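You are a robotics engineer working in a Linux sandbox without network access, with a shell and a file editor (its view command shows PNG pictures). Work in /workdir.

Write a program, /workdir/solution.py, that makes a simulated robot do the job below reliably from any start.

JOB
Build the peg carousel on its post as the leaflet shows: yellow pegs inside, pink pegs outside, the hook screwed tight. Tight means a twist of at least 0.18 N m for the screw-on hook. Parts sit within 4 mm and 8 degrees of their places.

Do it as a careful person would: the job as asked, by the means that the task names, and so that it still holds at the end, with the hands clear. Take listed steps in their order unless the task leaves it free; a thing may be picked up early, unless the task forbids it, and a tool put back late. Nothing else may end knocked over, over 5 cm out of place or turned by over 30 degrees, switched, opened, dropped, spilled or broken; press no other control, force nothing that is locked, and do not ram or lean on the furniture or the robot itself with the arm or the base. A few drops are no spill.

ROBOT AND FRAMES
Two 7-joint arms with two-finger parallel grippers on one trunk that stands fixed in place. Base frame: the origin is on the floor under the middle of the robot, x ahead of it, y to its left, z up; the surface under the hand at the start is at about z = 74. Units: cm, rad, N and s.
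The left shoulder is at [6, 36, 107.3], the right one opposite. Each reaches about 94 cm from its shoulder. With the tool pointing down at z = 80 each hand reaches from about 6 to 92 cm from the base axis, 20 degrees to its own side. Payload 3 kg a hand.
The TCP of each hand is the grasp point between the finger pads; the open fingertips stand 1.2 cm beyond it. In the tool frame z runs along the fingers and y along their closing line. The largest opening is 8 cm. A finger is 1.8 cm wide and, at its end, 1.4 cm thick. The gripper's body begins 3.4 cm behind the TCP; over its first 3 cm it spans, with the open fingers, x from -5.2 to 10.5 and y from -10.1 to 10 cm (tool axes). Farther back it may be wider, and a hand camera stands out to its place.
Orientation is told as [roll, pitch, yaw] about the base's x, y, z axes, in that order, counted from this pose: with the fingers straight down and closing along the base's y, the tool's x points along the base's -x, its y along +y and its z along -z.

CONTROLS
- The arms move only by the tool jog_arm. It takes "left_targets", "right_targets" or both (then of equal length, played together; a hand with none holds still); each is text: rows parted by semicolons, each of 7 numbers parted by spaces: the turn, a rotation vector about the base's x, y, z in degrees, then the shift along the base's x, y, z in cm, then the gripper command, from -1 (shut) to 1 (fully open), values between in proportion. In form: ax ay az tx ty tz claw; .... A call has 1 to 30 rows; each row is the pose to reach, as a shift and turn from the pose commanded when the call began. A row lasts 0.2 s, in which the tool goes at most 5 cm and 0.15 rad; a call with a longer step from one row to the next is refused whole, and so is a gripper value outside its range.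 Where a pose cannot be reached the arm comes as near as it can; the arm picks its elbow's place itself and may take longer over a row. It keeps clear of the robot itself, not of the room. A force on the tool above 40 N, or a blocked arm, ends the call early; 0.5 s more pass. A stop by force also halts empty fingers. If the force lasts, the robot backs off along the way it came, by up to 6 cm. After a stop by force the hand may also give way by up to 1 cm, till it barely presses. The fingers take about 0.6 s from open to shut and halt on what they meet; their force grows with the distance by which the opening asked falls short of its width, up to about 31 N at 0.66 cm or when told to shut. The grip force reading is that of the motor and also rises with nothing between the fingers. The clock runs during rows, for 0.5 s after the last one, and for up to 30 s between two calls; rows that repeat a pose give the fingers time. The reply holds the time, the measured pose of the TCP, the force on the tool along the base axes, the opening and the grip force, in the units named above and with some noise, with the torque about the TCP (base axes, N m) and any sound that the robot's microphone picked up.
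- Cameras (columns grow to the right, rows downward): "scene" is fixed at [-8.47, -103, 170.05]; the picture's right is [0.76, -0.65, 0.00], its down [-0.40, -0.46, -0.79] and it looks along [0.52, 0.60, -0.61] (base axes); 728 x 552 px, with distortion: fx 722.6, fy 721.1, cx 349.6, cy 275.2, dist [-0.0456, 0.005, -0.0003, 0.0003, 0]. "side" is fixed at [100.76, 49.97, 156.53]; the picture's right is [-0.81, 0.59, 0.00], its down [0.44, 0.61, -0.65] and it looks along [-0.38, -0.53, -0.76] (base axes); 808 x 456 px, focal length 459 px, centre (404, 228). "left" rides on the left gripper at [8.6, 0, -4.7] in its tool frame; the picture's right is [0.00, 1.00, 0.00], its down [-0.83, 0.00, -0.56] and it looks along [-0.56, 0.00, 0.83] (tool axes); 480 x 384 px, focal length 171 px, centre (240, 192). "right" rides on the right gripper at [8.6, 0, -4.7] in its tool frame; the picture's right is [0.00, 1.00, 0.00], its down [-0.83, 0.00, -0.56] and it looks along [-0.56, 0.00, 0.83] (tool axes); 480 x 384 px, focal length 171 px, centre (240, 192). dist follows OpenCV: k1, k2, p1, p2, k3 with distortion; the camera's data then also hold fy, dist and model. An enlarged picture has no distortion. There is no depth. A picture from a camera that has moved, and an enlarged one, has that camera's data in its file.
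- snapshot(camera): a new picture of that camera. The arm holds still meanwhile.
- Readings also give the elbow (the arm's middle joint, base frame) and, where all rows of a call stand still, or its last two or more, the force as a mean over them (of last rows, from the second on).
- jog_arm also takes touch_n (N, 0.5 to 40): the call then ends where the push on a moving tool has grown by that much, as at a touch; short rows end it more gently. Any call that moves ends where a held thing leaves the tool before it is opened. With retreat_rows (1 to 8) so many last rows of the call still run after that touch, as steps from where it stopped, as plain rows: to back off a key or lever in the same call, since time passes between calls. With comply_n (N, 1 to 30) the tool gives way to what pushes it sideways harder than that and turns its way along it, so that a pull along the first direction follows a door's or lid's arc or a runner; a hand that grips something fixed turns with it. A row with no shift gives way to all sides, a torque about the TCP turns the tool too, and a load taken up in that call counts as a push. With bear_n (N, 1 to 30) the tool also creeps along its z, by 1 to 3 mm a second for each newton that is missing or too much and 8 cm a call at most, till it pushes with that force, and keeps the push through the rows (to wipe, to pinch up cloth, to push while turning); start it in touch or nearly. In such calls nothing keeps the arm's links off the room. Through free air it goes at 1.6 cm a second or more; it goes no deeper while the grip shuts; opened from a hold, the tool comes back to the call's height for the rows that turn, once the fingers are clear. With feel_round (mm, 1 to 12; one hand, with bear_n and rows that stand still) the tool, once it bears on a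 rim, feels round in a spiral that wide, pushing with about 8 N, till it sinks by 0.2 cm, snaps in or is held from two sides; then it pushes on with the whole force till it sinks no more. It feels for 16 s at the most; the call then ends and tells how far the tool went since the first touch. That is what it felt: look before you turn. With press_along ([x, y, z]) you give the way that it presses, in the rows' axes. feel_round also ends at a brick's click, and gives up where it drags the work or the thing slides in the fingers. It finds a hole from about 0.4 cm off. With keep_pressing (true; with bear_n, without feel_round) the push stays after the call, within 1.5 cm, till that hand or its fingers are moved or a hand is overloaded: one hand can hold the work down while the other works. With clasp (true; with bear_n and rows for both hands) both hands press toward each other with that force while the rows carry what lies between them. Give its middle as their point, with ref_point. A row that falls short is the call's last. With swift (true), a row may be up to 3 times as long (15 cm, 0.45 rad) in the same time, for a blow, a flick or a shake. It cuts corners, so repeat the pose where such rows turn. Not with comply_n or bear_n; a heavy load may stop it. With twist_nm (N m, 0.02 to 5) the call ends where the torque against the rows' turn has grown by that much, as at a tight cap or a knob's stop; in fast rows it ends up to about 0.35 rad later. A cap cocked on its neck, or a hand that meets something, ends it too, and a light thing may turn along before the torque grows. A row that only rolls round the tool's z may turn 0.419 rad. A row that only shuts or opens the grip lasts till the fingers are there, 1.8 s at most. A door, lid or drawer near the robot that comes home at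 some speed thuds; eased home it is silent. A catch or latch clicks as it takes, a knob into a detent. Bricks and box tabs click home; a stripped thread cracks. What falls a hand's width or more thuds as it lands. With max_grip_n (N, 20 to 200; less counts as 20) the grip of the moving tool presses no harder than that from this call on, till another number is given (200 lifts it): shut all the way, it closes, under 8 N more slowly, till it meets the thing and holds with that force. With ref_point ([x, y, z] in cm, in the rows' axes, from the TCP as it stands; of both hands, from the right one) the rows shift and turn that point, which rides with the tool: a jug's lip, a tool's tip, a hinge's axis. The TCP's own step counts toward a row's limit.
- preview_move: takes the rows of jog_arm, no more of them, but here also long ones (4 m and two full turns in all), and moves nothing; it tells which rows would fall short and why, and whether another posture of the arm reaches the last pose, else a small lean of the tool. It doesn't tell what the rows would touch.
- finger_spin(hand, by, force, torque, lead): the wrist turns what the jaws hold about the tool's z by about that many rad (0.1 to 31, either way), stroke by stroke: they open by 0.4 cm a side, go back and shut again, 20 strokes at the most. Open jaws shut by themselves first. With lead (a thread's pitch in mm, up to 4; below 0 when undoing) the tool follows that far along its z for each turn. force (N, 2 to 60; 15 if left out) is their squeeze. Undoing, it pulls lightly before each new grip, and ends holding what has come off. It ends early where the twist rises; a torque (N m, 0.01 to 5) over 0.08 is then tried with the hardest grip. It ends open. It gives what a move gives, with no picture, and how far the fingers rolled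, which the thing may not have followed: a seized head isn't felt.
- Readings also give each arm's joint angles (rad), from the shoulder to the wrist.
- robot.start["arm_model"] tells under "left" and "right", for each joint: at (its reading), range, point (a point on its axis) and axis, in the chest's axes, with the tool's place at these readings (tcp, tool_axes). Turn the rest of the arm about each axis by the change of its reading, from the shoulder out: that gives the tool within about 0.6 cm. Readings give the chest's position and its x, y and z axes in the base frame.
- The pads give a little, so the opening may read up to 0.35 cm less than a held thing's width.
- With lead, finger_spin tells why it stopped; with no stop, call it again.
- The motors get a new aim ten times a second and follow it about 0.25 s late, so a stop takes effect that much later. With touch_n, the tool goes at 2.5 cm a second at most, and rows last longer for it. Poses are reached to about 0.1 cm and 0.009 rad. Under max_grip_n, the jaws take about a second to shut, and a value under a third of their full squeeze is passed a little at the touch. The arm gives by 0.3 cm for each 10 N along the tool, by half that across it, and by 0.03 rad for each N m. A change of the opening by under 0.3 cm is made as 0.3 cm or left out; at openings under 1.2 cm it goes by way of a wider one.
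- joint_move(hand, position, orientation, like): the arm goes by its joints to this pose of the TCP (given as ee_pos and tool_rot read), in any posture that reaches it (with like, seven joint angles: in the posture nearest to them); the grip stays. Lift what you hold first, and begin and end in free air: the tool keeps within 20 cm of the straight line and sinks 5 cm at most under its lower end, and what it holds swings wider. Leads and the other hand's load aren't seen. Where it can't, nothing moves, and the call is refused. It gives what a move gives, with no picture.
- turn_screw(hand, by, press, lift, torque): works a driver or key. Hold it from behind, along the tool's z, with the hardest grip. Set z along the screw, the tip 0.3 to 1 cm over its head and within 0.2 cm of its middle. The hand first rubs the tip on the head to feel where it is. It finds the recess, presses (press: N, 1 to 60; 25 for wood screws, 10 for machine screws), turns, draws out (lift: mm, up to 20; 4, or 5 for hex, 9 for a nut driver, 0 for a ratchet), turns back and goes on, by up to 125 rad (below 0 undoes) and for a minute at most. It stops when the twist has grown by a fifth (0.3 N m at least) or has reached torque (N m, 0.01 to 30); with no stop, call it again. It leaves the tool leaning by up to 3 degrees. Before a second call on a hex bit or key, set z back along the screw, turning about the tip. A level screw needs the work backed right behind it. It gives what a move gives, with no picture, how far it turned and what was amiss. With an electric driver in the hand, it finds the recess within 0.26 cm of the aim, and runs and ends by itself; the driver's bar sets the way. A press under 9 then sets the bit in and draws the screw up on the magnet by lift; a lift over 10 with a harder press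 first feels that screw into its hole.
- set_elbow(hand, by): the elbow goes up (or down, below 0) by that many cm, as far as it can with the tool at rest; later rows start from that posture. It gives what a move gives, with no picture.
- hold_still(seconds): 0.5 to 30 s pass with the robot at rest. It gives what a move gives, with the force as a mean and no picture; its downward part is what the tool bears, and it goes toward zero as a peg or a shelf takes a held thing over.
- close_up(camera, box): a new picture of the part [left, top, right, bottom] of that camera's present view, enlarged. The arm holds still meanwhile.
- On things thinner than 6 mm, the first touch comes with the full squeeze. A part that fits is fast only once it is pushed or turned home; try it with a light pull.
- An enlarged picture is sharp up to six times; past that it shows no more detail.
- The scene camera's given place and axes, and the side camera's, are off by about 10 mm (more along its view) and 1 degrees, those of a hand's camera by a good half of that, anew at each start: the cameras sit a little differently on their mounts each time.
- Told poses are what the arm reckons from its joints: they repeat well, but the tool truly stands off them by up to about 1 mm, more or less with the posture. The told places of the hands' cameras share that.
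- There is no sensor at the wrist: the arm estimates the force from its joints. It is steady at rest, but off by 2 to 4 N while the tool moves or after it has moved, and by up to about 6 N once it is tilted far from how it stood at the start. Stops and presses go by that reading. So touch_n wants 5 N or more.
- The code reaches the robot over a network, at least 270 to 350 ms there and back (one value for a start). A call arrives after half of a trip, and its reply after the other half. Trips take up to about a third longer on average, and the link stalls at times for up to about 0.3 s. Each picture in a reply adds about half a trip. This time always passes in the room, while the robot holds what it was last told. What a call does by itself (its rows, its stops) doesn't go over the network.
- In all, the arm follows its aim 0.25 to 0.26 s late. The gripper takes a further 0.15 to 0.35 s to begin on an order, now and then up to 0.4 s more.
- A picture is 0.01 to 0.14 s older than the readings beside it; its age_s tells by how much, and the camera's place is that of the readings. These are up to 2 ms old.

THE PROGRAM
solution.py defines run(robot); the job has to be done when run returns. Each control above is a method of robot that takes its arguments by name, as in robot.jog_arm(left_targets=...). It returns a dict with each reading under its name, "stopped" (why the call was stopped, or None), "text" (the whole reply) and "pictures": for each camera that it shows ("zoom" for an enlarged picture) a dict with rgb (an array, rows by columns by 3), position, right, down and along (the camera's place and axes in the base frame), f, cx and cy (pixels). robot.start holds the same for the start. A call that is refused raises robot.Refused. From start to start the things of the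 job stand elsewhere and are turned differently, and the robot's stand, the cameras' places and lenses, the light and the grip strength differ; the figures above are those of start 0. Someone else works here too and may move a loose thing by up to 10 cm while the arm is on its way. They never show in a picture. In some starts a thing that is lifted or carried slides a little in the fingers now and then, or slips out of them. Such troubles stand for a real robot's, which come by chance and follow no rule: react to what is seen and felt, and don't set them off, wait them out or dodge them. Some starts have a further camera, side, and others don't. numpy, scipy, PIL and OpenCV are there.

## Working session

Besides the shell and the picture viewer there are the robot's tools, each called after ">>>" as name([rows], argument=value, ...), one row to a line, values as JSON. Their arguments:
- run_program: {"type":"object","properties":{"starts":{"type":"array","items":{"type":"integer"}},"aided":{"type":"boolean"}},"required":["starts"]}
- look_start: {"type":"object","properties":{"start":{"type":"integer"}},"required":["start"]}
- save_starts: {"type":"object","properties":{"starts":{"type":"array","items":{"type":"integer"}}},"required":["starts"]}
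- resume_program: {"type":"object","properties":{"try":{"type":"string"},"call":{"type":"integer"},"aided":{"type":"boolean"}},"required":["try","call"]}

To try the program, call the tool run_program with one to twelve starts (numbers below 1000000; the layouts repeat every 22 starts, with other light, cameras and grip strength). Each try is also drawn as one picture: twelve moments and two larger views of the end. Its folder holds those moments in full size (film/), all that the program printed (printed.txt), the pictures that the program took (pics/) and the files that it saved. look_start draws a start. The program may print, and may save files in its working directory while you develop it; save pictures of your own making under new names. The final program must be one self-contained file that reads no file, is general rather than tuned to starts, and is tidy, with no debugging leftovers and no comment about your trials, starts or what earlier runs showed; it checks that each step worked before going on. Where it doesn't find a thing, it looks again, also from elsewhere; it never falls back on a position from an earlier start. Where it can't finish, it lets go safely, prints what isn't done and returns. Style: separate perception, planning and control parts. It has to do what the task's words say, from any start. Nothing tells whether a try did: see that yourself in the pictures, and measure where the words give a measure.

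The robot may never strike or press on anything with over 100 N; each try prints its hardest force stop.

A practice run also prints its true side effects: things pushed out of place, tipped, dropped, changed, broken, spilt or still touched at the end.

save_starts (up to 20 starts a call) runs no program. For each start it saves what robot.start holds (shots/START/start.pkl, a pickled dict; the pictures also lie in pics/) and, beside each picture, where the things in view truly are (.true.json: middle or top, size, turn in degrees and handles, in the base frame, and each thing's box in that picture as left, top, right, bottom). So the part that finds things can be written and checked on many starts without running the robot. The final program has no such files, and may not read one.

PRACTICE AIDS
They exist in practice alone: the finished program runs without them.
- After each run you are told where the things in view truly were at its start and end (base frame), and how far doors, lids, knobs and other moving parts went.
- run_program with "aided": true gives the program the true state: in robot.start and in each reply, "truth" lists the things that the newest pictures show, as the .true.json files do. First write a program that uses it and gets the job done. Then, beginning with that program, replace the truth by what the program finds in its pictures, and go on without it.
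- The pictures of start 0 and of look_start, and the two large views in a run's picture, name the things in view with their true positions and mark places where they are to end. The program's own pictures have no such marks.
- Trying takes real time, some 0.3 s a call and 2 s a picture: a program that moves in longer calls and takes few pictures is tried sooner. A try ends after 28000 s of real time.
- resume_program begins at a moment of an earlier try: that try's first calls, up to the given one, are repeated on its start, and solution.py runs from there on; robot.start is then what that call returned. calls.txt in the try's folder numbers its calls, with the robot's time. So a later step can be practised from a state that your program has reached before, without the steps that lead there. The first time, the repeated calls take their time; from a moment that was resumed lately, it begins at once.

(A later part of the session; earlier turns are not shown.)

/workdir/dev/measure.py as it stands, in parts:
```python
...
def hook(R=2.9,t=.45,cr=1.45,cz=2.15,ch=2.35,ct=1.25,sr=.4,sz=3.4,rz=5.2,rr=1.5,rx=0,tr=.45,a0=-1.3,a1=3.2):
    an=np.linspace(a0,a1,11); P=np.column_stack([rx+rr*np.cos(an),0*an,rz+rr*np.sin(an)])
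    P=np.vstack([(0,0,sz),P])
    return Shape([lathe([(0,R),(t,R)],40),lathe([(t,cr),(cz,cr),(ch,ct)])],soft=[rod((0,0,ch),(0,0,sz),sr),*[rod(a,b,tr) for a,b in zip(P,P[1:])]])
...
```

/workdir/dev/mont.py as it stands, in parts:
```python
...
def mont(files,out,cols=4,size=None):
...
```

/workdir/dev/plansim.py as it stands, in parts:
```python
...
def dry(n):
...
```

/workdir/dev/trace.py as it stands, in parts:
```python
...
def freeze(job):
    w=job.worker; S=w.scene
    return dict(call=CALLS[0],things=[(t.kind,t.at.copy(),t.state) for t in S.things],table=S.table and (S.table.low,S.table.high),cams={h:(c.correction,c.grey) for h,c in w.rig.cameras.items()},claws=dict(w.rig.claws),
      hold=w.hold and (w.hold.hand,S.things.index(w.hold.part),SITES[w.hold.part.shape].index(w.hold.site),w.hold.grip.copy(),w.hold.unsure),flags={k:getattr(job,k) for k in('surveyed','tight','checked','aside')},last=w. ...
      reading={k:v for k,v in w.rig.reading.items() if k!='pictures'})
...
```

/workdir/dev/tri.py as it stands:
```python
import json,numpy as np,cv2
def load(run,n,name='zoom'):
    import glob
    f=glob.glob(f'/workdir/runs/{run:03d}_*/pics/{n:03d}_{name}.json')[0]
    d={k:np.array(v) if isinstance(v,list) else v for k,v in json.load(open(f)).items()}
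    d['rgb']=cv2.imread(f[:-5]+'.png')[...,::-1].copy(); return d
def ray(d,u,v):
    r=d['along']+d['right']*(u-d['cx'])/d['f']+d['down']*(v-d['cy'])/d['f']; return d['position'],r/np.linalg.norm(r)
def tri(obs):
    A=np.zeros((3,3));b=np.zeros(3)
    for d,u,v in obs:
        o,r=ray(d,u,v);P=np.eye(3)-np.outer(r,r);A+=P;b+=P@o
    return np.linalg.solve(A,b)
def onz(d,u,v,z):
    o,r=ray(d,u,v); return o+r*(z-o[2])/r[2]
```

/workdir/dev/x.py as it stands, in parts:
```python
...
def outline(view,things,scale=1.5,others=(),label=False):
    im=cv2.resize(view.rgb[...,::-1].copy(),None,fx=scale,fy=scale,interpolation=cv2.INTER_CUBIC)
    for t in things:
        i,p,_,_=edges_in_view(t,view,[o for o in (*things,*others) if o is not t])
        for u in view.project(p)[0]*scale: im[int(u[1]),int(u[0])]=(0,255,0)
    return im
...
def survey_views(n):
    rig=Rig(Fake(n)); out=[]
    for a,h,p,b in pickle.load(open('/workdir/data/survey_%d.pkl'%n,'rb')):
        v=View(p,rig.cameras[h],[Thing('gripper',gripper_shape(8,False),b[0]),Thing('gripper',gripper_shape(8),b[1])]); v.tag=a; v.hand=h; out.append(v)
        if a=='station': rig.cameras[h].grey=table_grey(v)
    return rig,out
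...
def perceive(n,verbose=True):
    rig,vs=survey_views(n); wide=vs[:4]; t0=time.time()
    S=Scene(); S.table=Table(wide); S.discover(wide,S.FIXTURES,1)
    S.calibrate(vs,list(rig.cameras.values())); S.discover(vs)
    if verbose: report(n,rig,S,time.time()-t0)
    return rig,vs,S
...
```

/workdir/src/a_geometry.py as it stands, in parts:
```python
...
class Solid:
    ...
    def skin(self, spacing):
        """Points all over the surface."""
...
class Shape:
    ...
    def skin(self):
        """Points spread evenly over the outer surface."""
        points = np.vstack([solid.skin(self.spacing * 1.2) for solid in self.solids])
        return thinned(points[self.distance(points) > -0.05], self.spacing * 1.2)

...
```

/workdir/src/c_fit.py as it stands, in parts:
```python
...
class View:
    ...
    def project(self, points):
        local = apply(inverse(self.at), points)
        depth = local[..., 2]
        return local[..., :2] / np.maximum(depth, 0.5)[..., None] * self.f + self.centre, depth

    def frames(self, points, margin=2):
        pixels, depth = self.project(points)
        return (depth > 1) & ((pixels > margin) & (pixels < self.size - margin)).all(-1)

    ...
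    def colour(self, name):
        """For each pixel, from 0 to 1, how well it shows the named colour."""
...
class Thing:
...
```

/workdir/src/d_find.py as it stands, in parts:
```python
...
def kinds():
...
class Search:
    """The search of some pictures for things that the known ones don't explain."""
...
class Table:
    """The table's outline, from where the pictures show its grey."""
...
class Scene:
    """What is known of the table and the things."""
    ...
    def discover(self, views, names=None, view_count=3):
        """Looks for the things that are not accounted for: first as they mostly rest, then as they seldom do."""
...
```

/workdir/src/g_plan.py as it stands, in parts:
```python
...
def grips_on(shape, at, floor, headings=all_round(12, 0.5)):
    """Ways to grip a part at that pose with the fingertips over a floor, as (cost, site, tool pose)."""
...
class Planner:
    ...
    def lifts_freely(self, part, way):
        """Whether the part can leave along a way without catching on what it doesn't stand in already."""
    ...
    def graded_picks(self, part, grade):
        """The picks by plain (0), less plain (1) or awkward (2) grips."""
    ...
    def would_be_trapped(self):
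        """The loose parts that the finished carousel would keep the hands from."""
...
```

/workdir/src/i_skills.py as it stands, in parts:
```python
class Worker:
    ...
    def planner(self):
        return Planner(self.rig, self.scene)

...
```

```bash
cd /workdir; cat dev/x.py dev/trace.py dev/plansim.py solution.py dev/head.py dev/mont.py
```

```text
exec(open('/workdir/dev/head.py').read())
def start0(robot):
    if not robot.start.get('pictures') or 'left' not in robot.start['pictures']: robot.start['pictures']=pickle.load(open('/workdir/shots/0/start.pkl','rb'))['pictures']
    rig=Rig(robot)
    for h in HANDS:
        if rig.reading[h+'_finger_force']>10: rig.claws[h]=-1
    rig.cameras['left']=Camera(pose((-0.466,0.091,-0.272),rot(np.radians([0.081,-0.16,0.334]))),np.array([56.,56,53]))
    rig.cameras['right']=Camera(pose((0.43,-0.48,-0.87),rot(np.radians([0.28,0.53,0.29]))),np.array([58.,56,52]))
    return rig
def down(p,yaw=0,pitch=0): return pose(p,rot(Z*yaw)@rot(Y*pitch)@FINGERS_DOWN)
def go(rig,h,T):
    q,c=rig.chains[h].best_postures(T,rig.joints(h)); ok=False
    try: ok=rig.swing(h,T,q[0])
    except Trouble:
        q0=rig.joints(h); print('refused dq',q[0]-q0); m=(q0+q[0])/2; rig.swing(h,rig.chains[h].forward(m)[2][0],m); ok=rig.swing(h,T,q[0])
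    if not ok: print('swing failed',h,c,rig.reading['text'][:300])
def st(rig,h,tag=''):
    r=rig.reading; print(tag,h,rig.tool(h)[:3,3],'F',rig.force(h),'T',np.array(r[h+'_ft_torque']),'op',r[h+'_opening'],r[h+'_finger_force'],r['stopped'])
from tri import load
from mont import mont
def draw(view,things,others=(),reach=0.15):
    im=view.rgb[...,::-1].copy()
    for t in things:
        e=measure_edges(t,view,reach,[o for o in (*things,*others) if o is not t])
        if e is None: continue
        for p,w,o in zip(view.project(e.points)[0],e.weight,e.offset):
            cv2.circle(im,(int((p[0]-.5)*16),int((p[1]-.5)*16)),16,(0,255,0) if w>.2 and abs(o)<.05 else (0,0,255),-1,cv2.LINE_AA,4)
    return im
CL=lambda:Camera(pose((-0.466,0.091,-0.272),rot(np.radians([0.081,-0.16,0.334]))),np.array([56.,56,53]))
CR=lambda:Camera(pose((0.43,-0.48,-0.87),rot(np.radians([0.28,0.53,0.29]))),np.array([58.,56,52]))
def inhand(rig,h,K,g,tag=''):
    t=rig.tool(h); v=rig.view(h,apply(t@g,K.shape.middle),6.5); res=[]
    for a in np.arange(-.3,.31,.06):
      for dz in(-.4,0,.4):
        k=Thing(K.kind,K.shape,t@pose((0,0,dz))@turn(Y*a)@g,None); fit([k],[v],looseness(.5,.5,.1,.1),reaches=(.25,.15,.1)); res.append((edge_agreement(k,[v]),k))
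    e,k=max(res,key=lambda r:r[0]); d=inverse(t)@k.at; print(tag,'%.2f'%e,d[:3,3],d[:3,2],apply(d,(0,0,7.1)),rig.opening(h)); return d
def outline(view,things,scale=1.5,others=(),label=False):
    im=cv2.resize(view.rgb[...,::-1].copy(),None,fx=scale,fy=scale,interpolation=cv2.INTER_CUBIC)
    for t in things:
        i,p,_,_=edges_in_view(t,view,[o for o in (*things,*others) if o is not t])
        for u in view.project(p)[0]*scale: im[int(u[1]),int(u[0])]=(0,255,0)
    return im
class Fake:
    def __init__(s,n): s.start=pickle.load(open(f'/workdir/shots/{n}/start.pkl','rb'))
def survey_views(n):
    rig=Rig(Fake(n)); out=[]
    for a,h,p,b in pickle.load(open('/workdir/data/survey_%d.pkl'%n,'rb')):
        v=View(p,rig.cameras[h],[Thing('gripper',gripper_shape(8,False),b[0]),Thing('gripper',gripper_shape(8),b[1])]); v.tag=a; v.hand=h; out.append(v)
        if a=='station': rig.cameras[h].grey=table_grey(v)
    return rig,out
def truth(n):
    import json,glob
    th={}
    for f in glob.glob(f'/workdir/shots/{n}/pics/*.true.json'):
        for t in json.load(open(f))['things']: th[(t['name'],*t['centre'])]=t
    return list(th.values())
def perceive(n,verbose=True):
    rig,vs=survey_views(n); wide=vs[:4]; t0=time.time()
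    S=Scene(); S.table=Table(wide); S.discover(wide,S.FIXTURES,1)
    S.calibrate(vs,list(rig.cameras.values())); S.discover(vs)
    if verbose: report(n,rig,S,time.time()-t0)
    return rig,vs,S
def report(n,rig,S,dt=0):
    errs=[]
    for t in truth(n):
        c=[x for x in S.things if x.kind.split()[-1]==t['name'].split()[-1]]
        errs.append(min([np.linalg.norm(x.middle-t['centre']) for x in c],default=99))
    ag=[(edge_agreement(t,t.views,near(t,S.things,12)),t.kind) for t in S.things if t.kind!='leaflet']
    print(n,'miss',[(k.name,k.count-len(S.of(k.name))) for k in S.missing()],'err med %.2f max %.2f'%(np.median(errs),max(errs)),'worst agree %.2f %s'%min(ag),'post',*[(t.at[:2,3].round(1).tolist(),round(np.degrees(yaw_of(t.at)),1)) for t in S.of('post')],'%.0fs'%dt)
# dev wrapper: logs the skills' calls, and dumps the state before each move
import functools,traceback,copy
LOG=[]; T0=time.time()
def log(*a):
    line=' '.join(str(x) for x in a); LOG.append(line); open('log.txt','a').write(line+'\n')
CALLS=[0]
class Counted:
    def __init__(s,r): s._r=r; s.start=r.start; s.Refused=r.Refused
    def __getattr__(s,n):
        f=getattr(s._r,n)
        def g(**k):
            CALLS[0]+=1; r=f(**k)
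            if r.get('stopped'): log('      stop',n,r['stopped'][:150])
            if n=='preview_move' and 'short' in r['text']: log('      preview',r['text'][:260])
            for key in r:
                if 'sound' in key or 'hear' in key: log('      sound',r[key])
            return r
        return g
def brief(x):
    if isinstance(x,Pick): return '%s %s site%s %s tilt%.0f open%.1f cost%.2f'%(x.hold.hand,x.hold.part.kind,x.hold.site.point,x.tool[:3,3],np.degrees(angle_between(x.tool[:3,2],-Z)),x.opening,x.cost)
    if isinstance(x,Seat): return 'on %s %s tilt%.0f cost%.2f'%(x.carrier.kind,x.tool[:3,3],np.degrees(angle_between(x.tool[:3,2],-Z)),x.cost)
    if isinstance(x,Hold): return 'to %s %s'%(x.hand,x.grip[:3,3])
    if isinstance(x,np.ndarray) and x.shape==(4,4): return str(x[:3,3])
    return str(x)[:40]
def traced(cls,name):
    f=getattr(cls,name)
    def g(self,*a,**k):
        log('#%d t%.0f r%.0f'%(CALLS[0],self.rig.reading['t'],time.time()-T0),name,*[brief(x) for x in a])
        try: return f(self,*a,**k)
        except Trouble as e: log('   !!',e); raise
    setattr(cls,name,g)
for _n in ('survey','search','pick','put_down','hand_over','mount','screw_hook'): traced(Worker,_n)
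_locate=locate; DETAIL=[False]
def locate(thing,views,*a,**k):
    b=thing.at; r=_locate(thing,views,*a,**k)
    if sys._getframe(1).f_code.co_name in('refit','see_in_hand'): log('      #%d %s %s agree %.2f moved %s tilt %.1f turn %.1f'%(CALLS[0],sys._getframe(1).f_code.co_name,thing.kind,r,thing.at[:3,3]-b[:3,3],np.degrees(angle_between(thing.at[:3,2],b[:3,2])),np.degrees(gap(thing.at,b)[1])))
    return r
_tw=Rig.twist
def _twist(self,h):
    r=_tw(self,h); log('      twist %.2f yaw %.0f z %.2f open %.2f'%(r,np.degrees(self.reading[h+'_tool_rot'][2]),self.tool(h)[2,3],self.opening(h))); return r
Rig.twist=_twist
def freeze(job):
    w=job.worker; S=w.scene
    return dict(call=CALLS[0],things=[(t.kind,t.at.copy(),t.state) for t in S.things],table=S.table and (S.table.low,S.table.high),cams={h:(c.correction,c.grey) for h,c in w.rig.cameras.items()},claws=dict(w.rig.claws),
      hold=w.hold and (w.hold.hand,S.things.index(w.hold.part),SITES[w.hold.part.shape].index(w.hold.site),w.hold.grip.copy(),w.hold.unsure),flags={k:getattr(job,k) for k in('surveyed','tight','checked','aside')},last=w.last_seen,
      reading={k:v for k,v in w.rig.reading.items() if k!='pictures'})
def thaw(job,d):
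    w=job.worker; S=w.scene
    S.things=[Thing(k,kinds()[k].shape,at.copy(),kinds()[k].colour,state=st) for k,at,st in d['things']]
    S.table=Table.__new__(Table); S.table.low,S.table.high=d['table']
    for h,(c,g) in d['cams'].items(): w.rig.cameras[h].correction,w.rig.cameras[h].grey=c,g
    w.rig.claws=dict(d['claws']); w.last_seen=d['last']; job.__dict__.update(d['flags'])
    if d['hold']: h,i,s,g,u=d['hold']; p=S.things[i]; w.hold=Hold(h,p,SITES[p.shape][s],g,u)
STATES=[]
_nm=Job.next_move
class Halt(Exception): pass
STOP=[lambda job:False]
def _next(self):
    STATES.append(freeze(self)); pickle.dump(STATES,open('states.pkl','wb'))
    if STOP[0](self): raise Halt
    return _nm(self)
Job.next_move=_next
def states(run): return pickle.load(open(_g.glob('/workdir/runs/%s*/states.pkl'%run)[0],'rb'))
def dev_run(robot,resume=None):
    if resume: robot.start['pictures']=Fake(0).start['pictures']
    job=Job(Counted(robot))
    if resume: d=[s for s in states(resume[0]) if s['call']==resume[1]][-1]; thaw(job,d); CALLS[0]=d['call']
    try: job.do(); job.wind_up()
    except Halt: pass
    except Exception: print(traceback.format_exc()[-900:])
    STATES.append(freeze(job)); pickle.dump(STATES,open('states.pkl','wb'))
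    print('undone',job.undone(),'real %.0f s'%(time.time()-T0))
    return job
# offline dry run of the planning: things teleport, no pictures
exec(open('/workdir/dev/x.py').read()); exec(open('/workdir/dev/trace.py').read())
os.chdir('/tmp')
VERB='-v' in sys.argv
def log(*a):
    LOG.append(' '.join(str(x) for x in a))
    if VERB: print(*a)
Job.next_move=_nm
class SimRig(Rig):
    def put(s,h,T,q=None):
        ch=s.chains[h]; q,ok=ch.solve(T,s.joints(h) if q is None else q)
        s.reading[h+'_ee_pos']=T[:3,3]; s.reading[h+'_tool_rot']=Rotation.from_matrix(T[:3,:3]@FINGERS_DOWN).as_euler('xyz'); s.reading[h+'_joint angles']=q[0]; return ok[0]
    def can_glide(s,h,p): return True
    def glide(s,h,*ts,**k):
        ok=True
        for t in steps_through([s.tool(h),*ts],4,.2):
            ok=s.put(h,t); s.reading['t']+=.2
        s.reading['t']+=1
        if not ok: log('   glide out of reach',h,ts[-1][:3,3])
        if s.claws[h]>-1: s.reading[h+'_opening']=(s.claws[h]+1)*4
        return True
    def set_opening(s,h,o): s.claws[h]=s.claw_for(o); s.reading[h+'_opening']=o
    def shut(s,h): s.claws[h]=-1; s.reading[h+'_opening']=s.width-.1; return s.width-.1
    def view(s,*a): return None
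    def jog(s,*a,**k): pass
    def call(s,*a,**k): pass
def dry(n):
    LOG.clear(); job=Job(Fake(n)); d=pickle.load(open(f'/workdir/data/state_{n}.pkl','rb')); thaw(job,d); w=job.worker; w.rig.__class__=SimRig; w.rig.reading=dict(d['reading']); w.rig.reading['stopped']=None
    w.look_at=lambda *a:None; w.scene.see_in_hand=lambda *a:True; w.scene.refit=lambda *a:True; w.scene.review=lambda *a:None; w.search=lambda:None; w.stroke=lambda *a,**k:None
    op,oh=w.pick,w.hand_over
    def pick(p): w.rig.width=p.hold.site.width; op(p)
    def ho(o,at): w.rig.width=o.site.width; oh(o,at)
    def screw(): h=w.grip_hook(); w.rig.glide(h,shifted(w.rig.tool(h),Z*6)); w.scene.the('hook').at[2,3]-=.8
    def cm(h,part,goal): part.state='mounted'; part.at=spun(goal,part.at) if part.shape.rolls else goal
    w.pick,w.hand_over,w.screw_hook,w.check_mounted=pick,ho,screw,cm
    job.MOST_TROUBLES=3; job.MOST_MOVES=45; t0=time.time()
    import io,contextlib; o=io.StringIO()
    with contextlib.redirect_stdout(sys.stdout if VERB else o): job.do(); job.wind_up()
    c=lambda k:sum(' %s '%k in l for l in LOG)
    print(n,'undone',job.undone()[:3],'picks',c('pick'),'downs',c('put_down'),'overs',c('hand_over'),'unreach',c('glide'),'real %.0f'%(time.time()-t0),sorted(set(o.getvalue().replace('Trying again: ','').split('\n'))-{''}),flush=True)
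    return job
if __name__=='__main__':
    for n in [int(a) for a in sys.argv[1:] if a.isdigit()]: job=dry(n)
exec(open('/workdir/dev/x.py').read()); exec(open('/workdir/dev/trace.py').read())
_cal=Scene.calibrate
def cal(self,vs,cams):
    global VS; VS=vs; _cal(self,vs,cams)
Scene.calibrate=cal
def run(robot):
    STOP[0]=lambda job:job.surveyed
    job=dev_run(robot); rig=job.worker.rig
    n=[n for n in range(22) if np.allclose(Fake(n).start['left_ee_pos'],robot.start['left_ee_pos'],atol=.2)][0]
    pickle.dump([('station' if i in(2,3) else 'x','left' if v.camera is rig.cameras['left'] else 'right',dict(rgb=v.rgb,position=v.told[:3,3],right=v.told[:3,0],down=v.told[:3,1],along=v.told[:3,2],f=v.f,cx=v.centre[0],cy=v.centre[1]),[b.at for b in v.blockers]) for i,v in enumerate(VS)],open('/workdir/data/survey_%d.pkl'%n,'wb'))
    pickle.dump(STATES[-1],open('/workdir/data/state_%d.pkl'%n,'wb'))
    report(n,rig,job.scene)
import sys,pickle,time,os
sys.path.insert(0,'/workdir/dev')
import glob as _g
for _f in sorted(_g.glob('/workdir/src/*.py')): exec(compile(open(_f).read(),_f,'exec'))
np.set_printoptions(precision=2,suppress=True,linewidth=200)
import sys,cv2,numpy as np,os
def mont(files,out,cols=4,size=None):
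    ims=[]
    for f in files:
        im=cv2.imread(f) if isinstance(f,str) else f.copy()
        if size: im=cv2.resize(im,size,interpolation=cv2.INTER_AREA)
        if isinstance(f,str): cv2.putText(im,os.path.basename(f)[:-4],(4,14),0,0.5,(0,255,0),1)
        ims.append(im)
    H=max(i.shape[0] for i in ims); W=max(i.shape[1] for i in ims)
    rows=(len(ims)+cols-1)//cols; M=np.zeros((rows*H,cols*W,3),np.uint8)
    for k,i in enumerate(ims): M[k//cols*H:k//cols*H+i.shape[0],k%cols*W:k%cols*W+i.shape[1]]=i
    cv2.imwrite(out,M)
if __name__=='__main__':
    mont(sys.argv[3:],sys.argv[1],int(sys.argv[2]))
```

View /workdir/start0/pics/000_side.png

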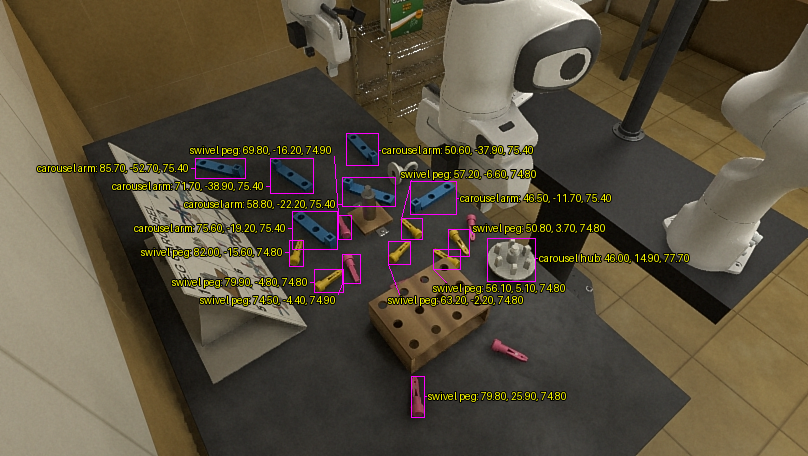

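```bash
cd /workdir; time python3 dev/plansim.py 0 -v 2>&1 | tail -70
```

```text
#0 t68 r3 pick right arm site(4, 0, 0.6) [ 59.59 -23.69  75.52] tilt15 open3.8 cost0.53
#0 t76 r4 put_down right arm site(4, 0, 0.6) [ 65.53 -48.44  75.62] tilt15 open4.1 cost0.05
#0 t85 r7 pick right yellow peg site(0, 0, -2.75) [57.18 -5.86 75.35] tilt0 open3.4 cost0.03
#0 t94 r7 put_down right yellow peg site(0, 0, -2.75) [49.96 27.72 75.41] tilt1 open3.0 cost0.93
#0 t103 r10 pick right arm site(4, 0, 0.6) [ 48.21 -11.49  75.35] tilt0 open4.5 cost0.07
#0 t113 r10 put_down right arm site(4, 0, 0.6) [ 50.03 -58.45  75.48] tilt1 open4.1 cost0.04
#0 t122 r13 pick right arm site(5.5, 0, 0.6) [ 75.53 -19.01  75.35] tilt0 open3.8 cost0.17
#0 t130 r13 put_down right arm site(5.5, 0, 0.6) [ 66.55 -66.47  75.45] tilt1 open4.1 cost0.06
#0 t139 r16 pick right pink peg site(0, 0, -0.65) [ 70.54 -13.52  75.52] tilt15 open2.8 cost0.82
#0 t148 r16 put_down right pink peg site(0, 0, -0.65) [ 64.39 -37.02  75.88] tilt15 open3.6 cost0.04
#0 t156 r19 pick right pink peg site(0, 0, -0.65) [73.87 -7.07 75.35] tilt0 open4.0 cost0.13
#0 t164 r20 put_down right pink peg site(0, 0, -0.65) [ 55.67 -68.34  75.68] tilt6 open3.6 cost0.03
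#0 t174 r23 pick right yellow peg site(0, 0, -2.75) [80.58 -4.63 75.52] tilt15 open3.4 cost0.25
#0 t184 r23 put_down right yellow peg site(0, 0, -2.75) [45.93 36.15 75.64] tilt15 open3.0 cost0.72
#0 t193 r26 pick right yellow peg site(0, 0, -2.75) [ 82.41 -15.05  75.52] tilt15 open3.4 cost0.28
#0 t203 r26 put_down right yellow peg site(0, 0, -2.75) [ 50.94 -73.86  75.7 ] tilt16 open3.0 cost0.09
#0 t213 r30 pick left yellow peg site(0, 0, -3.45) [63.11 -2.18 75.52] tilt15 open8.0 cost0.57
#0 t228 r31 put_down left yellow peg site(0, 0, -3.45) [67.93 35.56 75.49] tilt3 open8.0 cost0.03
#0 t236 r34 pick left yellow peg site(0, 0, -4.3) [56.2   4.36 75.52] tilt15 open2.9 cost0.90
#0 t244 r34 put_down left yellow peg site(0, 0, -4.3) [56.31 40.17 75.63] tilt15 open2.5 cost0.02
#0 t252 r37 pick left pink peg site(0, 0, -3.45) [67.07  5.44 75.56] tilt45 open8.0 cost2.09
#0 t261 r38 put_down left pink peg site(0, 0, -3.45) [62.68 45.76 75.61] tilt8 open8.0 cost0.02
#0 t270 r40 pick right hub site(0, 0, 6.5) [45.96 15.01 81.04] tilt0 open3.4 cost0.05
#0 t286 r40 mount on post [ 62.95 -14.96  89.59] tilt0 cost0.01
#0 t294 r42 pick right arm site(4, 0, 0.6) [ 72.08 -40.58  75.35] tilt0 open4.5 cost0.04
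#0 t302 r42 mount on hub [62.94 -7.46 86.89] tilt0 cost0.14
#0 t313 r43 pick right arm site(5.5, 0, 0.6) [ 50.49 -37.66  75.35] tilt0 open4.5 cost0.14
#0 t322 r44 mount on hub [ 62.96 -23.97  86.9 ] tilt1 cost0.03
#0 t331 r45 pick right arm site(4, 0, 0.6) [ 65.54 -48.46  75.35] tilt0 open4.5 cost0.03
#0 t339 r45 mount on hub [ 69.44 -11.2   86.79] tilt0 cost0.13
#0 t349 r47 pick right arm site(5.5, 0, 0.6) [ 48.54 -58.46  75.35] tilt0 open4.5 cost0.14
#0 t359 r47 mount on hub [ 55.16 -19.48  86.79] tilt0 cost0.02
#0 t368 r49 pick right arm site(5.5, 0, 0.6) [ 66.54 -66.46  75.35] tilt0 open4.5 cost0.16
#0 t378 r49 mount on hub [ 70.75 -19.45  86.79] tilt0 cost0.06
#0 t388 r50 pick right arm site(5.5, 0, 0.6) [ 85.46 -52.57  75.52] tilt15 open4.5 cost0.87
#0 t397 r51 mount on hub [ 55.14 -10.49  87.08] tilt15 cost0.55
Trying again: no hook can be gripped.
Trying again: no hook can be gripped.
Trying again: no hook can be gripped.
0 undone ['1 x hook to mount', '6 x yellow peg to mount', '6 x pink peg to mount'] picks 18 downs 11 overs 0 unreach 0 real 51 []
real	0m51.833s
user	0m59.391s
sys	0m0.112s
```

```bash
cd /workdir; cat > dev/t.py <<'EOF'
import sys; sys.argv=['x']
exec(open('/workdir/dev/plansim.py').read().split("if __name__")[0])
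job=dry(0); w=job.worker; S=w.scene; plan=w.planner(); hook=S.the('hook')
print(hook.at, np.linalg.norm((hook.skin()-S.the('post').middle)[:,:2],axis=1).min())
g=grips_on(HOOK,hook.at,TABLE); print(len(g))
for c,s,t in g[:40]: print('%.2f'%c,s.point,t[:3,3],t[:3,2],t[:3,1])
print(plan.lifts_freely(hook,Z*7))
for gr in range(3): print(gr,len(plan.graded_picks(hook,gr)))
print([p.kind for p in plan.would_be_trapped()])
pickle.dump(freeze(job),open('/workdir/data/tmp_state.pkl','wb'))
EOF
python3 dev/t.py
```

```text
0 undone ['1 x hook to mount', '6 x yellow peg to mount', '6 x pink peg to mount'] picks 18 downs 11 overs 0 unreach 0 real 50 ['no hook can be gripped.']
[[ 0.32  0.02  0.95 89.87]
 [-0.6  -0.76  0.22 -1.51]
 [ 0.73 -0.64 -0.23 76.88]
 [ 0.    0.    0.    1.  ]] 29.217809253455247
66
0.00 (0, 0, 1.9) [91.67 -1.08 76.44] [ 0.  0. -1.] [ 0.23 -0.97  0.  ]
0.00 (0, 0, 1.9) [91.67 -1.08 76.44] [ 0.  0. -1.] [-0.23  0.97 -0.  ]
0.13 (0, 0, 1.9) [91.67 -1.08 76.44] [-0.25 -0.06 -0.97] [ 0.23 -0.97  0.  ]
0.13 (0, 0, 1.9) [91.67 -1.08 76.44] [-0.25 -0.06 -0.97] [-0.23  0.97 -0.  ]
0.34 (0, 0, 1.9) [91.67 -1.08 76.44] [ 0.04 -0.16 -0.99] [ 0.26 -0.95  0.16]
0.34 (0, 0, 1.9) [91.67 -1.08 76.44] [ 0.04 -0.16 -0.99] [-0.26  0.95 -0.16]
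0.34 (0, 0, 1.9) [91.67 -1.08 76.44] [-0.03  0.16 -0.99] [ 0.19 -0.97 -0.16]
0.34 (0, 0, 1.9) [91.67 -1.08 76.44] [-0.03  0.16 -0.99] [-0.19  0.97  0.16]
0.38 (0, 0, 1.9) [91.67 -1.08 76.44] [-0.49 -0.12 -0.87] [ 0.23 -0.97  0.  ]
0.38 (0, 0, 1.9) [91.67 -1.08 76.44] [-0.49 -0.12 -0.87] [-0.23  0.97 -0.  ]
0.47 (0, 0, 1.9) [91.67 -1.08 76.44] [-0.21 -0.22 -0.95] [ 0.26 -0.95  0.16]
0.47 (0, 0, 1.9) [91.67 -1.08 76.44] [-0.21 -0.22 -0.95] [-0.26  0.95 -0.16]
0.47 (0, 0, 1.9) [91.67 -1.08 76.44] [-0.28  0.11 -0.95] [ 0.19 -0.97 -0.16]
0.47 (0, 0, 1.9) [91.67 -1.08 76.44] [-0.28  0.11 -0.95] [-0.19  0.97  0.16]
0.50 (0, 0, 0.25) [90.11 -1.45 76.83] [ 0.  0. -1.] [ 0.23 -0.97  0.  ]
0.50 (0, 0, 0.25) [90.11 -1.45 76.83] [ 0.  0. -1.] [-0.23  0.97 -0.  ]
0.63 (0, 0, 0.25) [90.11 -1.45 76.83] [-0.25 -0.06 -0.97] [ 0.23 -0.97  0.  ]
0.63 (0, 0, 0.25) [90.11 -1.45 76.83] [ 0.25  0.06 -0.97] [ 0.23 -0.97  0.  ]
0.63 (0, 0, 0.25) [90.11 -1.45 76.83] [ 0.25  0.06 -0.97] [-0.23  0.97 -0.  ]
0.63 (0, 0, 0.25) [90.11 -1.45 76.83] [-0.25 -0.06 -0.97] [-0.23  0.97 -0.  ]
0.72 (0, 0, 1.9) [91.67 -1.08 76.44] [-0.44 -0.27 -0.85] [ 0.26 -0.95  0.16]
0.72 (0, 0, 1.9) [91.67 -1.08 76.44] [-0.44 -0.27 -0.85] [-0.26  0.95 -0.16]
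0.72 (0, 0, 1.9) [91.67 -1.08 76.44] [-0.52  0.04 -0.85] [ 0.19 -0.97 -0.16]
0.72 (0, 0, 1.9) [91.67 -1.08 76.44] [-0.52  0.04 -0.85] [-0.19  0.97  0.16]
0.73 (0, 0, 1.9) [91.67 -1.08 76.44] [-0.69 -0.16 -0.71] [ 0.23 -0.97  0.  ]
0.73 (0, 0, 1.9) [91.67 -1.08 76.44] [-0.69 -0.16 -0.71] [-0.23  0.97 -0.  ]
0.84 (0, 0, 0.25) [90.11 -1.45 76.83] [ 0.04 -0.16 -0.99] [ 0.26 -0.95  0.16]
0.84 (0, 0, 0.25) [90.11 -1.45 76.83] [ 0.04 -0.16 -0.99] [-0.26  0.95 -0.16]
0.84 (0, 0, 0.25) [90.11 -1.45 76.83] [-0.03  0.16 -0.99] [ 0.19 -0.97 -0.16]
0.84 (0, 0, 0.25) [90.11 -1.45 76.83] [-0.03  0.16 -0.99] [-0.19  0.97  0.16]
0.88 (0, 0, 0.25) [90.11 -1.45 76.83] [-0.49 -0.12 -0.87] [ 0.23 -0.97  0.  ]
0.88 (0, 0, 0.25) [90.11 -1.45 76.83] [ 0.49  0.12 -0.87] [ 0.23 -0.97  0.  ]
0.88 (0, 0, 0.25) [90.11 -1.45 76.83] [ 0.49  0.12 -0.87] [-0.23  0.97 -0.  ]
0.88 (0, 0, 0.25) [90.11 -1.45 76.83] [-0.49 -0.12 -0.87] [-0.23  0.97 -0.  ]
0.97 (0, 0, 0.25) [90.11 -1.45 76.83] [-0.21 -0.22 -0.95] [ 0.26 -0.95  0.16]
0.97 (0, 0, 0.25) [90.11 -1.45 76.83] [ 0.29 -0.08 -0.95] [ 0.26 -0.95  0.16]
0.97 (0, 0, 0.25) [90.11 -1.45 76.83] [ 0.29 -0.08 -0.95] [-0.26  0.95 -0.16]
0.97 (0, 0, 0.25) [90.11 -1.45 76.83] [-0.21 -0.22 -0.95] [-0.26  0.95 -0.16]
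0.97 (0, 0, 0.25) [90.11 -1.45 76.83] [-0.28  0.11 -0.95] [ 0.19 -0.97 -0.16]
0.97 (0, 0, 0.25) [90.11 -1.45 76.83] [ 0.22  0.21 -0.95] [ 0.19 -0.97 -0.16]
True
0 0
1 0
2 0
[]
```

```bash
cd /workdir; cat > dev/t.py <<'EOF'
exec(open('/workdir/dev/x.py').read())
for n,c in ((0,(47,-22,76)),(1,(66,-25,76))):
    rig,vs,S=perceive(n)
    pickle.dump((rig.cameras,[(t.kind,t.at) for t in S.things]),open('/tmp/p%d.pkl'%n,'wb'))
    print([t.at[:3,3] for t in S.of('hook')+S.of('leaflet')])
    ims=[]
    for v in vs:
        p,d=v.project(np.array(c,float)); 
        if not v.frames(np.array([c],float))[0]: continue
        r=int(7*v.f/d)+2; x,y=p.astype(int)
        M=np.array([[120/r,0,120-x*120/r],[0,120/r,120-y*120/r]])
        a=cv2.warpAffine(v.rgb[...,::-1].copy(),M,(240,240)); b=cv2.warpAffine((v.colour('white')*255).astype(np.uint8),M,(240,240))
        ims.append(np.vstack([a,cv2.cvtColor(b,cv2.COLOR_GRAY2BGR)[::2,::2].repeat(2,1)]))
    mont(ims[:12],'/workdir/pics/hook%d.png'%n,6)
    if n==0: mont([outline(v,S.things,1) for v in vs[:9]],'/workdir/pics/all0.png',3)
EOF
python3 dev/t.py
```

```text
0 miss [] err med 0.11 max 0.16 worst agree 0.61 rack post ([62.9, -15.0], np.float64(-179.9)) 41s
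[array([89.87, -1.51, 76.88]), array([ 89.47, -18.63,  74.  ])]
1 miss [('hook', 1)] err med 0.11 max 0.29 worst agree 0.70 rack post ([68.0, -10.0], np.float64(179.9)) 47s
[array([ 96.37, -14.46,  74.  ])]
```

View /workdir/pics/hook0.png

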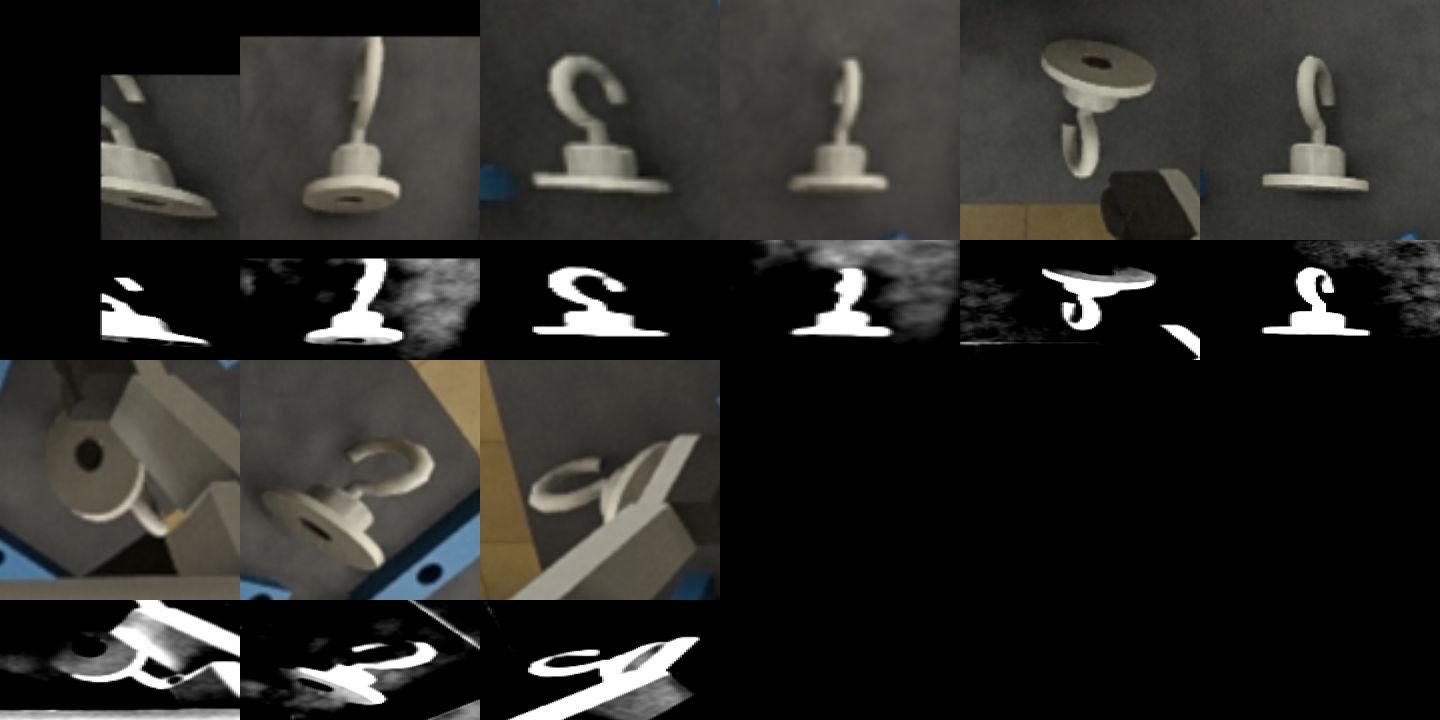

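View /workdir/pics/all0.png

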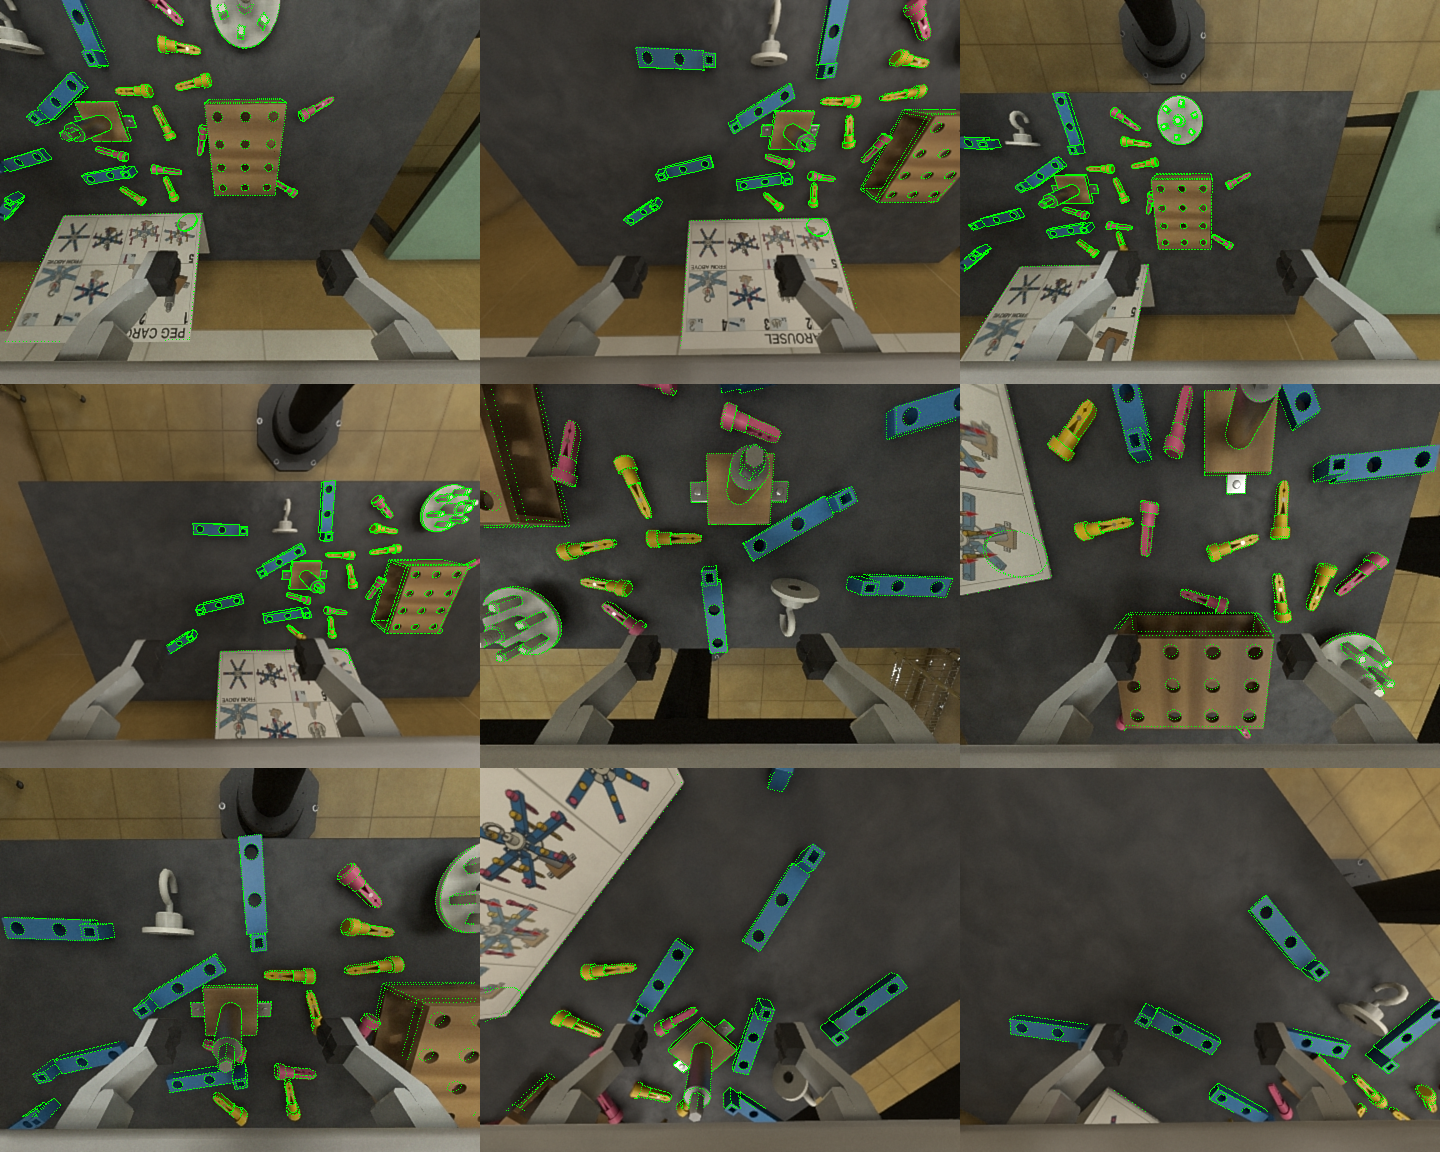

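```bash
cd /workdir; cat >> dev/x.py <<'EOF'
def cached(n):
    rig,vs=survey_views(n); cams,ths=pickle.load(open('/tmp/p%d.pkl'%n,'rb'))
    for h in HANDS: rig.cameras[h].correction=cams[h].correction
    S=Scene(); S.table=Table(vs[:4]); S.things=[Thing(k,kinds()[k].shape,at,kinds()[k].colour) for k,at in ths]
    return rig,vs,S
EOF
cat > dev/t.py <<'EOF'
exec(open('/workdir/dev/x.py').read())
_j=Search.judged
def j(s,kind,at,score,vc):
    r=_j(s,kind,at,score,vc); t=r[1]; print('   ',at[:3,3],at[:3,2],at[2,0].round(2),'score %.2f worth %.2f'%(score,r[0]),t.at[:3,3],t.at[:3,2],t.at[2,0].round(2),len(t.views)); TR.append(t); return r
Search.judged=j
for n in (0,1):
    TR=[]
    rig,vs,S=cached(n); S.things=[t for t in S.things if t.kind!='hook']
    t0=time.time(); S.discover(vs); print(time.time()-t0,[t.at[:3,3] for t in S.of('hook')])
for r in kinds()['hook'].usual: print(r[:3,2],r[2,0],r[2,3])
EOF
python3 dev/t.py
```

```text
    [91.1   1.71 76.9 ] [-0.   -0.94 -0.35] -0.0 score 0.79 worth 0.48 [90.3   1.97 76.88] [ 0.05 -0.94 -0.35] 0.02 3
    [91.    1.26 76.94] [-0.25 -0.94 -0.24] 0.69 score 0.79 worth 0.46 [90.48  1.39 76.93] [-0.27 -0.93 -0.24] 0.71 3
    [91.1   1.71 76.9 ] [-0.   -0.94 -0.35] 0.0 score 0.79 worth 0.49 [90.29  1.96 76.88] [ 0.05 -0.94 -0.35] -0.08 3
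    [91.    1.26 76.94] [-0.25 -0.94 -0.24] -0.69 score 0.79 worth 0.47 [90.44  1.02 76.93] [-0.28 -0.93 -0.24] -0.7 3
    [91.46  1.28 76.95] [-0.26 -0.95 -0.16] -0.99 score 0.79 worth 0.47 [91.82  1.39 76.94] [-0.39 -0.91 -0.16] -0.99 3
    [ 91.   -18.01  76.94] [-0.25  0.94 -0.24] -0.69 score 0.78 worth 0.56 [ 91.92 -17.3   76.89] [-0.37  0.9  -0.23] -0.77 3
    [91.1   1.76 76.94] [-0.   -0.97 -0.24] -0.69 score 0.78 worth 0.58 [91.71  2.02 76.93] [-0.02 -0.97 -0.24] -0.73 3
    [91.1   1.76 76.94] [-0.   -0.97 -0.24] 0.69 score 0.78 worth 0.59 [91.93  2.   76.94] [-0.04 -0.97 -0.24] 0.68 3
    [ 91.45 -32.94  76.94] [-0.25 -0.94 -0.24] 0.69 score 0.78 worth 0.55 [ 92.01 -32.44  76.95] [-0.38 -0.89 -0.24] 0.67 3
    [91.   -9.91 76.95] [-0.25  0.94 -0.24] 0.69 score 0.78 worth 0.49 [ 91.2  -10.35  76.94] [-0.38  0.89 -0.24] 0.71 3
    [ 91.45 -27.99  76.94] [-0.25 -0.94 -0.24] 0.69 score 0.78 worth 0.55 [ 91.01 -28.55  76.95] [-0.23 -0.94 -0.24] 0.59 3
    [91.55 -0.05 74.  ] [0. 0. 1.] 0.0 score 0.77 worth 0.00 [91.55 -0.05 74.  ] [0. 0. 1.] 0.0 0
    [92.   -0.05 74.  ] [0. 0. 1.] 0.0 score 0.76 worth 0.00 [92.   -0.05 74.  ] [0. 0. 1.] 0.0 0
    [91.55 -0.05 74.  ] [0. 0. 1.] 0.0 score 0.75 worth 0.00 [91.55 -0.05 74.  ] [0. 0. 1.] 0.0 0
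    [92.   -0.05 74.  ] [0. 0. 1.] 0.0 score 0.75 worth 0.00 [92.   -0.05 74.  ] [0. 0. 1.] 0.0 0
8.920313358306885 []
    [ 98.7  -22.99  76.94] [-0.25 -0.94 -0.24] -0.69 score 0.79 worth 0.41 [ 98.91 -22.45  76.93] [-0.3  -0.92 -0.24] -0.61 3
    [ 98.25 -22.46  76.95] [-0.25  0.94 -0.24] 0.69 score 0.78 worth 0.35 [ 98.11 -22.2   76.95] [-0.38  0.89 -0.24] 0.71 3
    [ 98.7  -23.44  76.94] [-0.25 -0.94 -0.24] 0.69 score 0.78 worth 0.46 [ 97.75 -23.68  76.91] [-0.13 -0.96 -0.24] 0.63 3
    [ 98.7  -20.29  76.94] [-0.25 -0.94 -0.24] -0.69 score 0.78 worth 0.37 [ 98.64 -20.19  76.93] [-0.4  -0.89 -0.24] -0.75 3
    [ 98.7  -20.29  76.94] [-0.25 -0.94 -0.24] 0.69 score 0.78 worth 0.37 [ 97.84 -19.66  76.94] [-0.18 -0.95 -0.24] 0.68 3
    [ 98.8  -21.64  76.9 ] [-0.   -0.94 -0.35] 0.0 score 0.78 worth 0.49 [ 98.94 -22.23  76.89] [-0.11 -0.93 -0.35] 0.06 3
    [98.25 -4.09 76.94] [-0.25 -0.94 -0.24] -0.69 score 0.77 worth 0.54 [98.71 -4.12 76.91] [-0.18 -0.95 -0.24] -0.55 3
    [ 98.71 -20.72  76.94] [-0.26 -0.95 -0.16] 0.99 score 0.77 worth 0.38 [ 99.46 -21.29  76.93] [-0.4  -0.9  -0.16] 0.97 3
    [97.9   0.04 76.9 ] [ 0.    0.94 -0.35] 0.0 score 0.77 worth 0.59 [98.05 -0.28 76.89] [-0.15  0.92 -0.35] 0.08 3
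    [98.25 -6.71 76.94] [-0.25  0.94 -0.24] -0.69 score 0.77 worth 0.60 [98.39 -6.96 76.92] [-0.1   0.97 -0.24] -0.68 3
    [97.8  -2.66 76.95] [-0.25  0.94 -0.24] 0.69 score 0.77 worth 0.43 [97.92 -3.11 76.98] [-0.38  0.89 -0.24] 0.71 3
    [ 98.8 -15.3  74. ] [0. 0. 1.] 0.0 score 0.72 worth 0.00 [ 98.8 -15.3  74. ] [0. 0. 1.] 0.0 0
    [ 99.25 -14.4   74.  ] [0. 0. 1.] 0.0 score 0.71 worth 0.00 [ 99.25 -14.4   74.  ] [0. 0. 1.] 0.0 0
    [ 99.25 -11.7   74.  ] [0. 0. 1.] 0.0 score 0.71 worth 0.00 [ 99.25 -11.7   74.  ] [0. 0. 1.] 0.0 0
    [97.9  -4.95 74.  ] [0. 0. 1.] 0.0 score 0.71 worth 0.61 [98.35 -5.56 73.99] [ 0. -0.  1.] 0.0 2
7.450347185134888 [array([98.35, -5.56, 73.99])]
[ 0.99  0.   -0.16] -0.9869066727199272 76.95039739125117
[ 0.97  0.   -0.24] -0.6863323354042077 76.93883350954435
[ 0.94  0.   -0.35] -5.730715247241058e-17 76.89564470175166
[ 0.97  0.   -0.24] 0.6863323354042076 76.9427643493983
[ 0.99  0.   -0.16] 0.9869066727199272 76.94267552150193
[ 0.97  0.   -0.24] 0.6863323354042077 76.94544708716326
[ 0.94  0.   -0.35] 1.7192145741723175e-16 76.89762565399064
[ 0.97 -0.   -0.24] -0.6863323354042075 76.93550842742977
```

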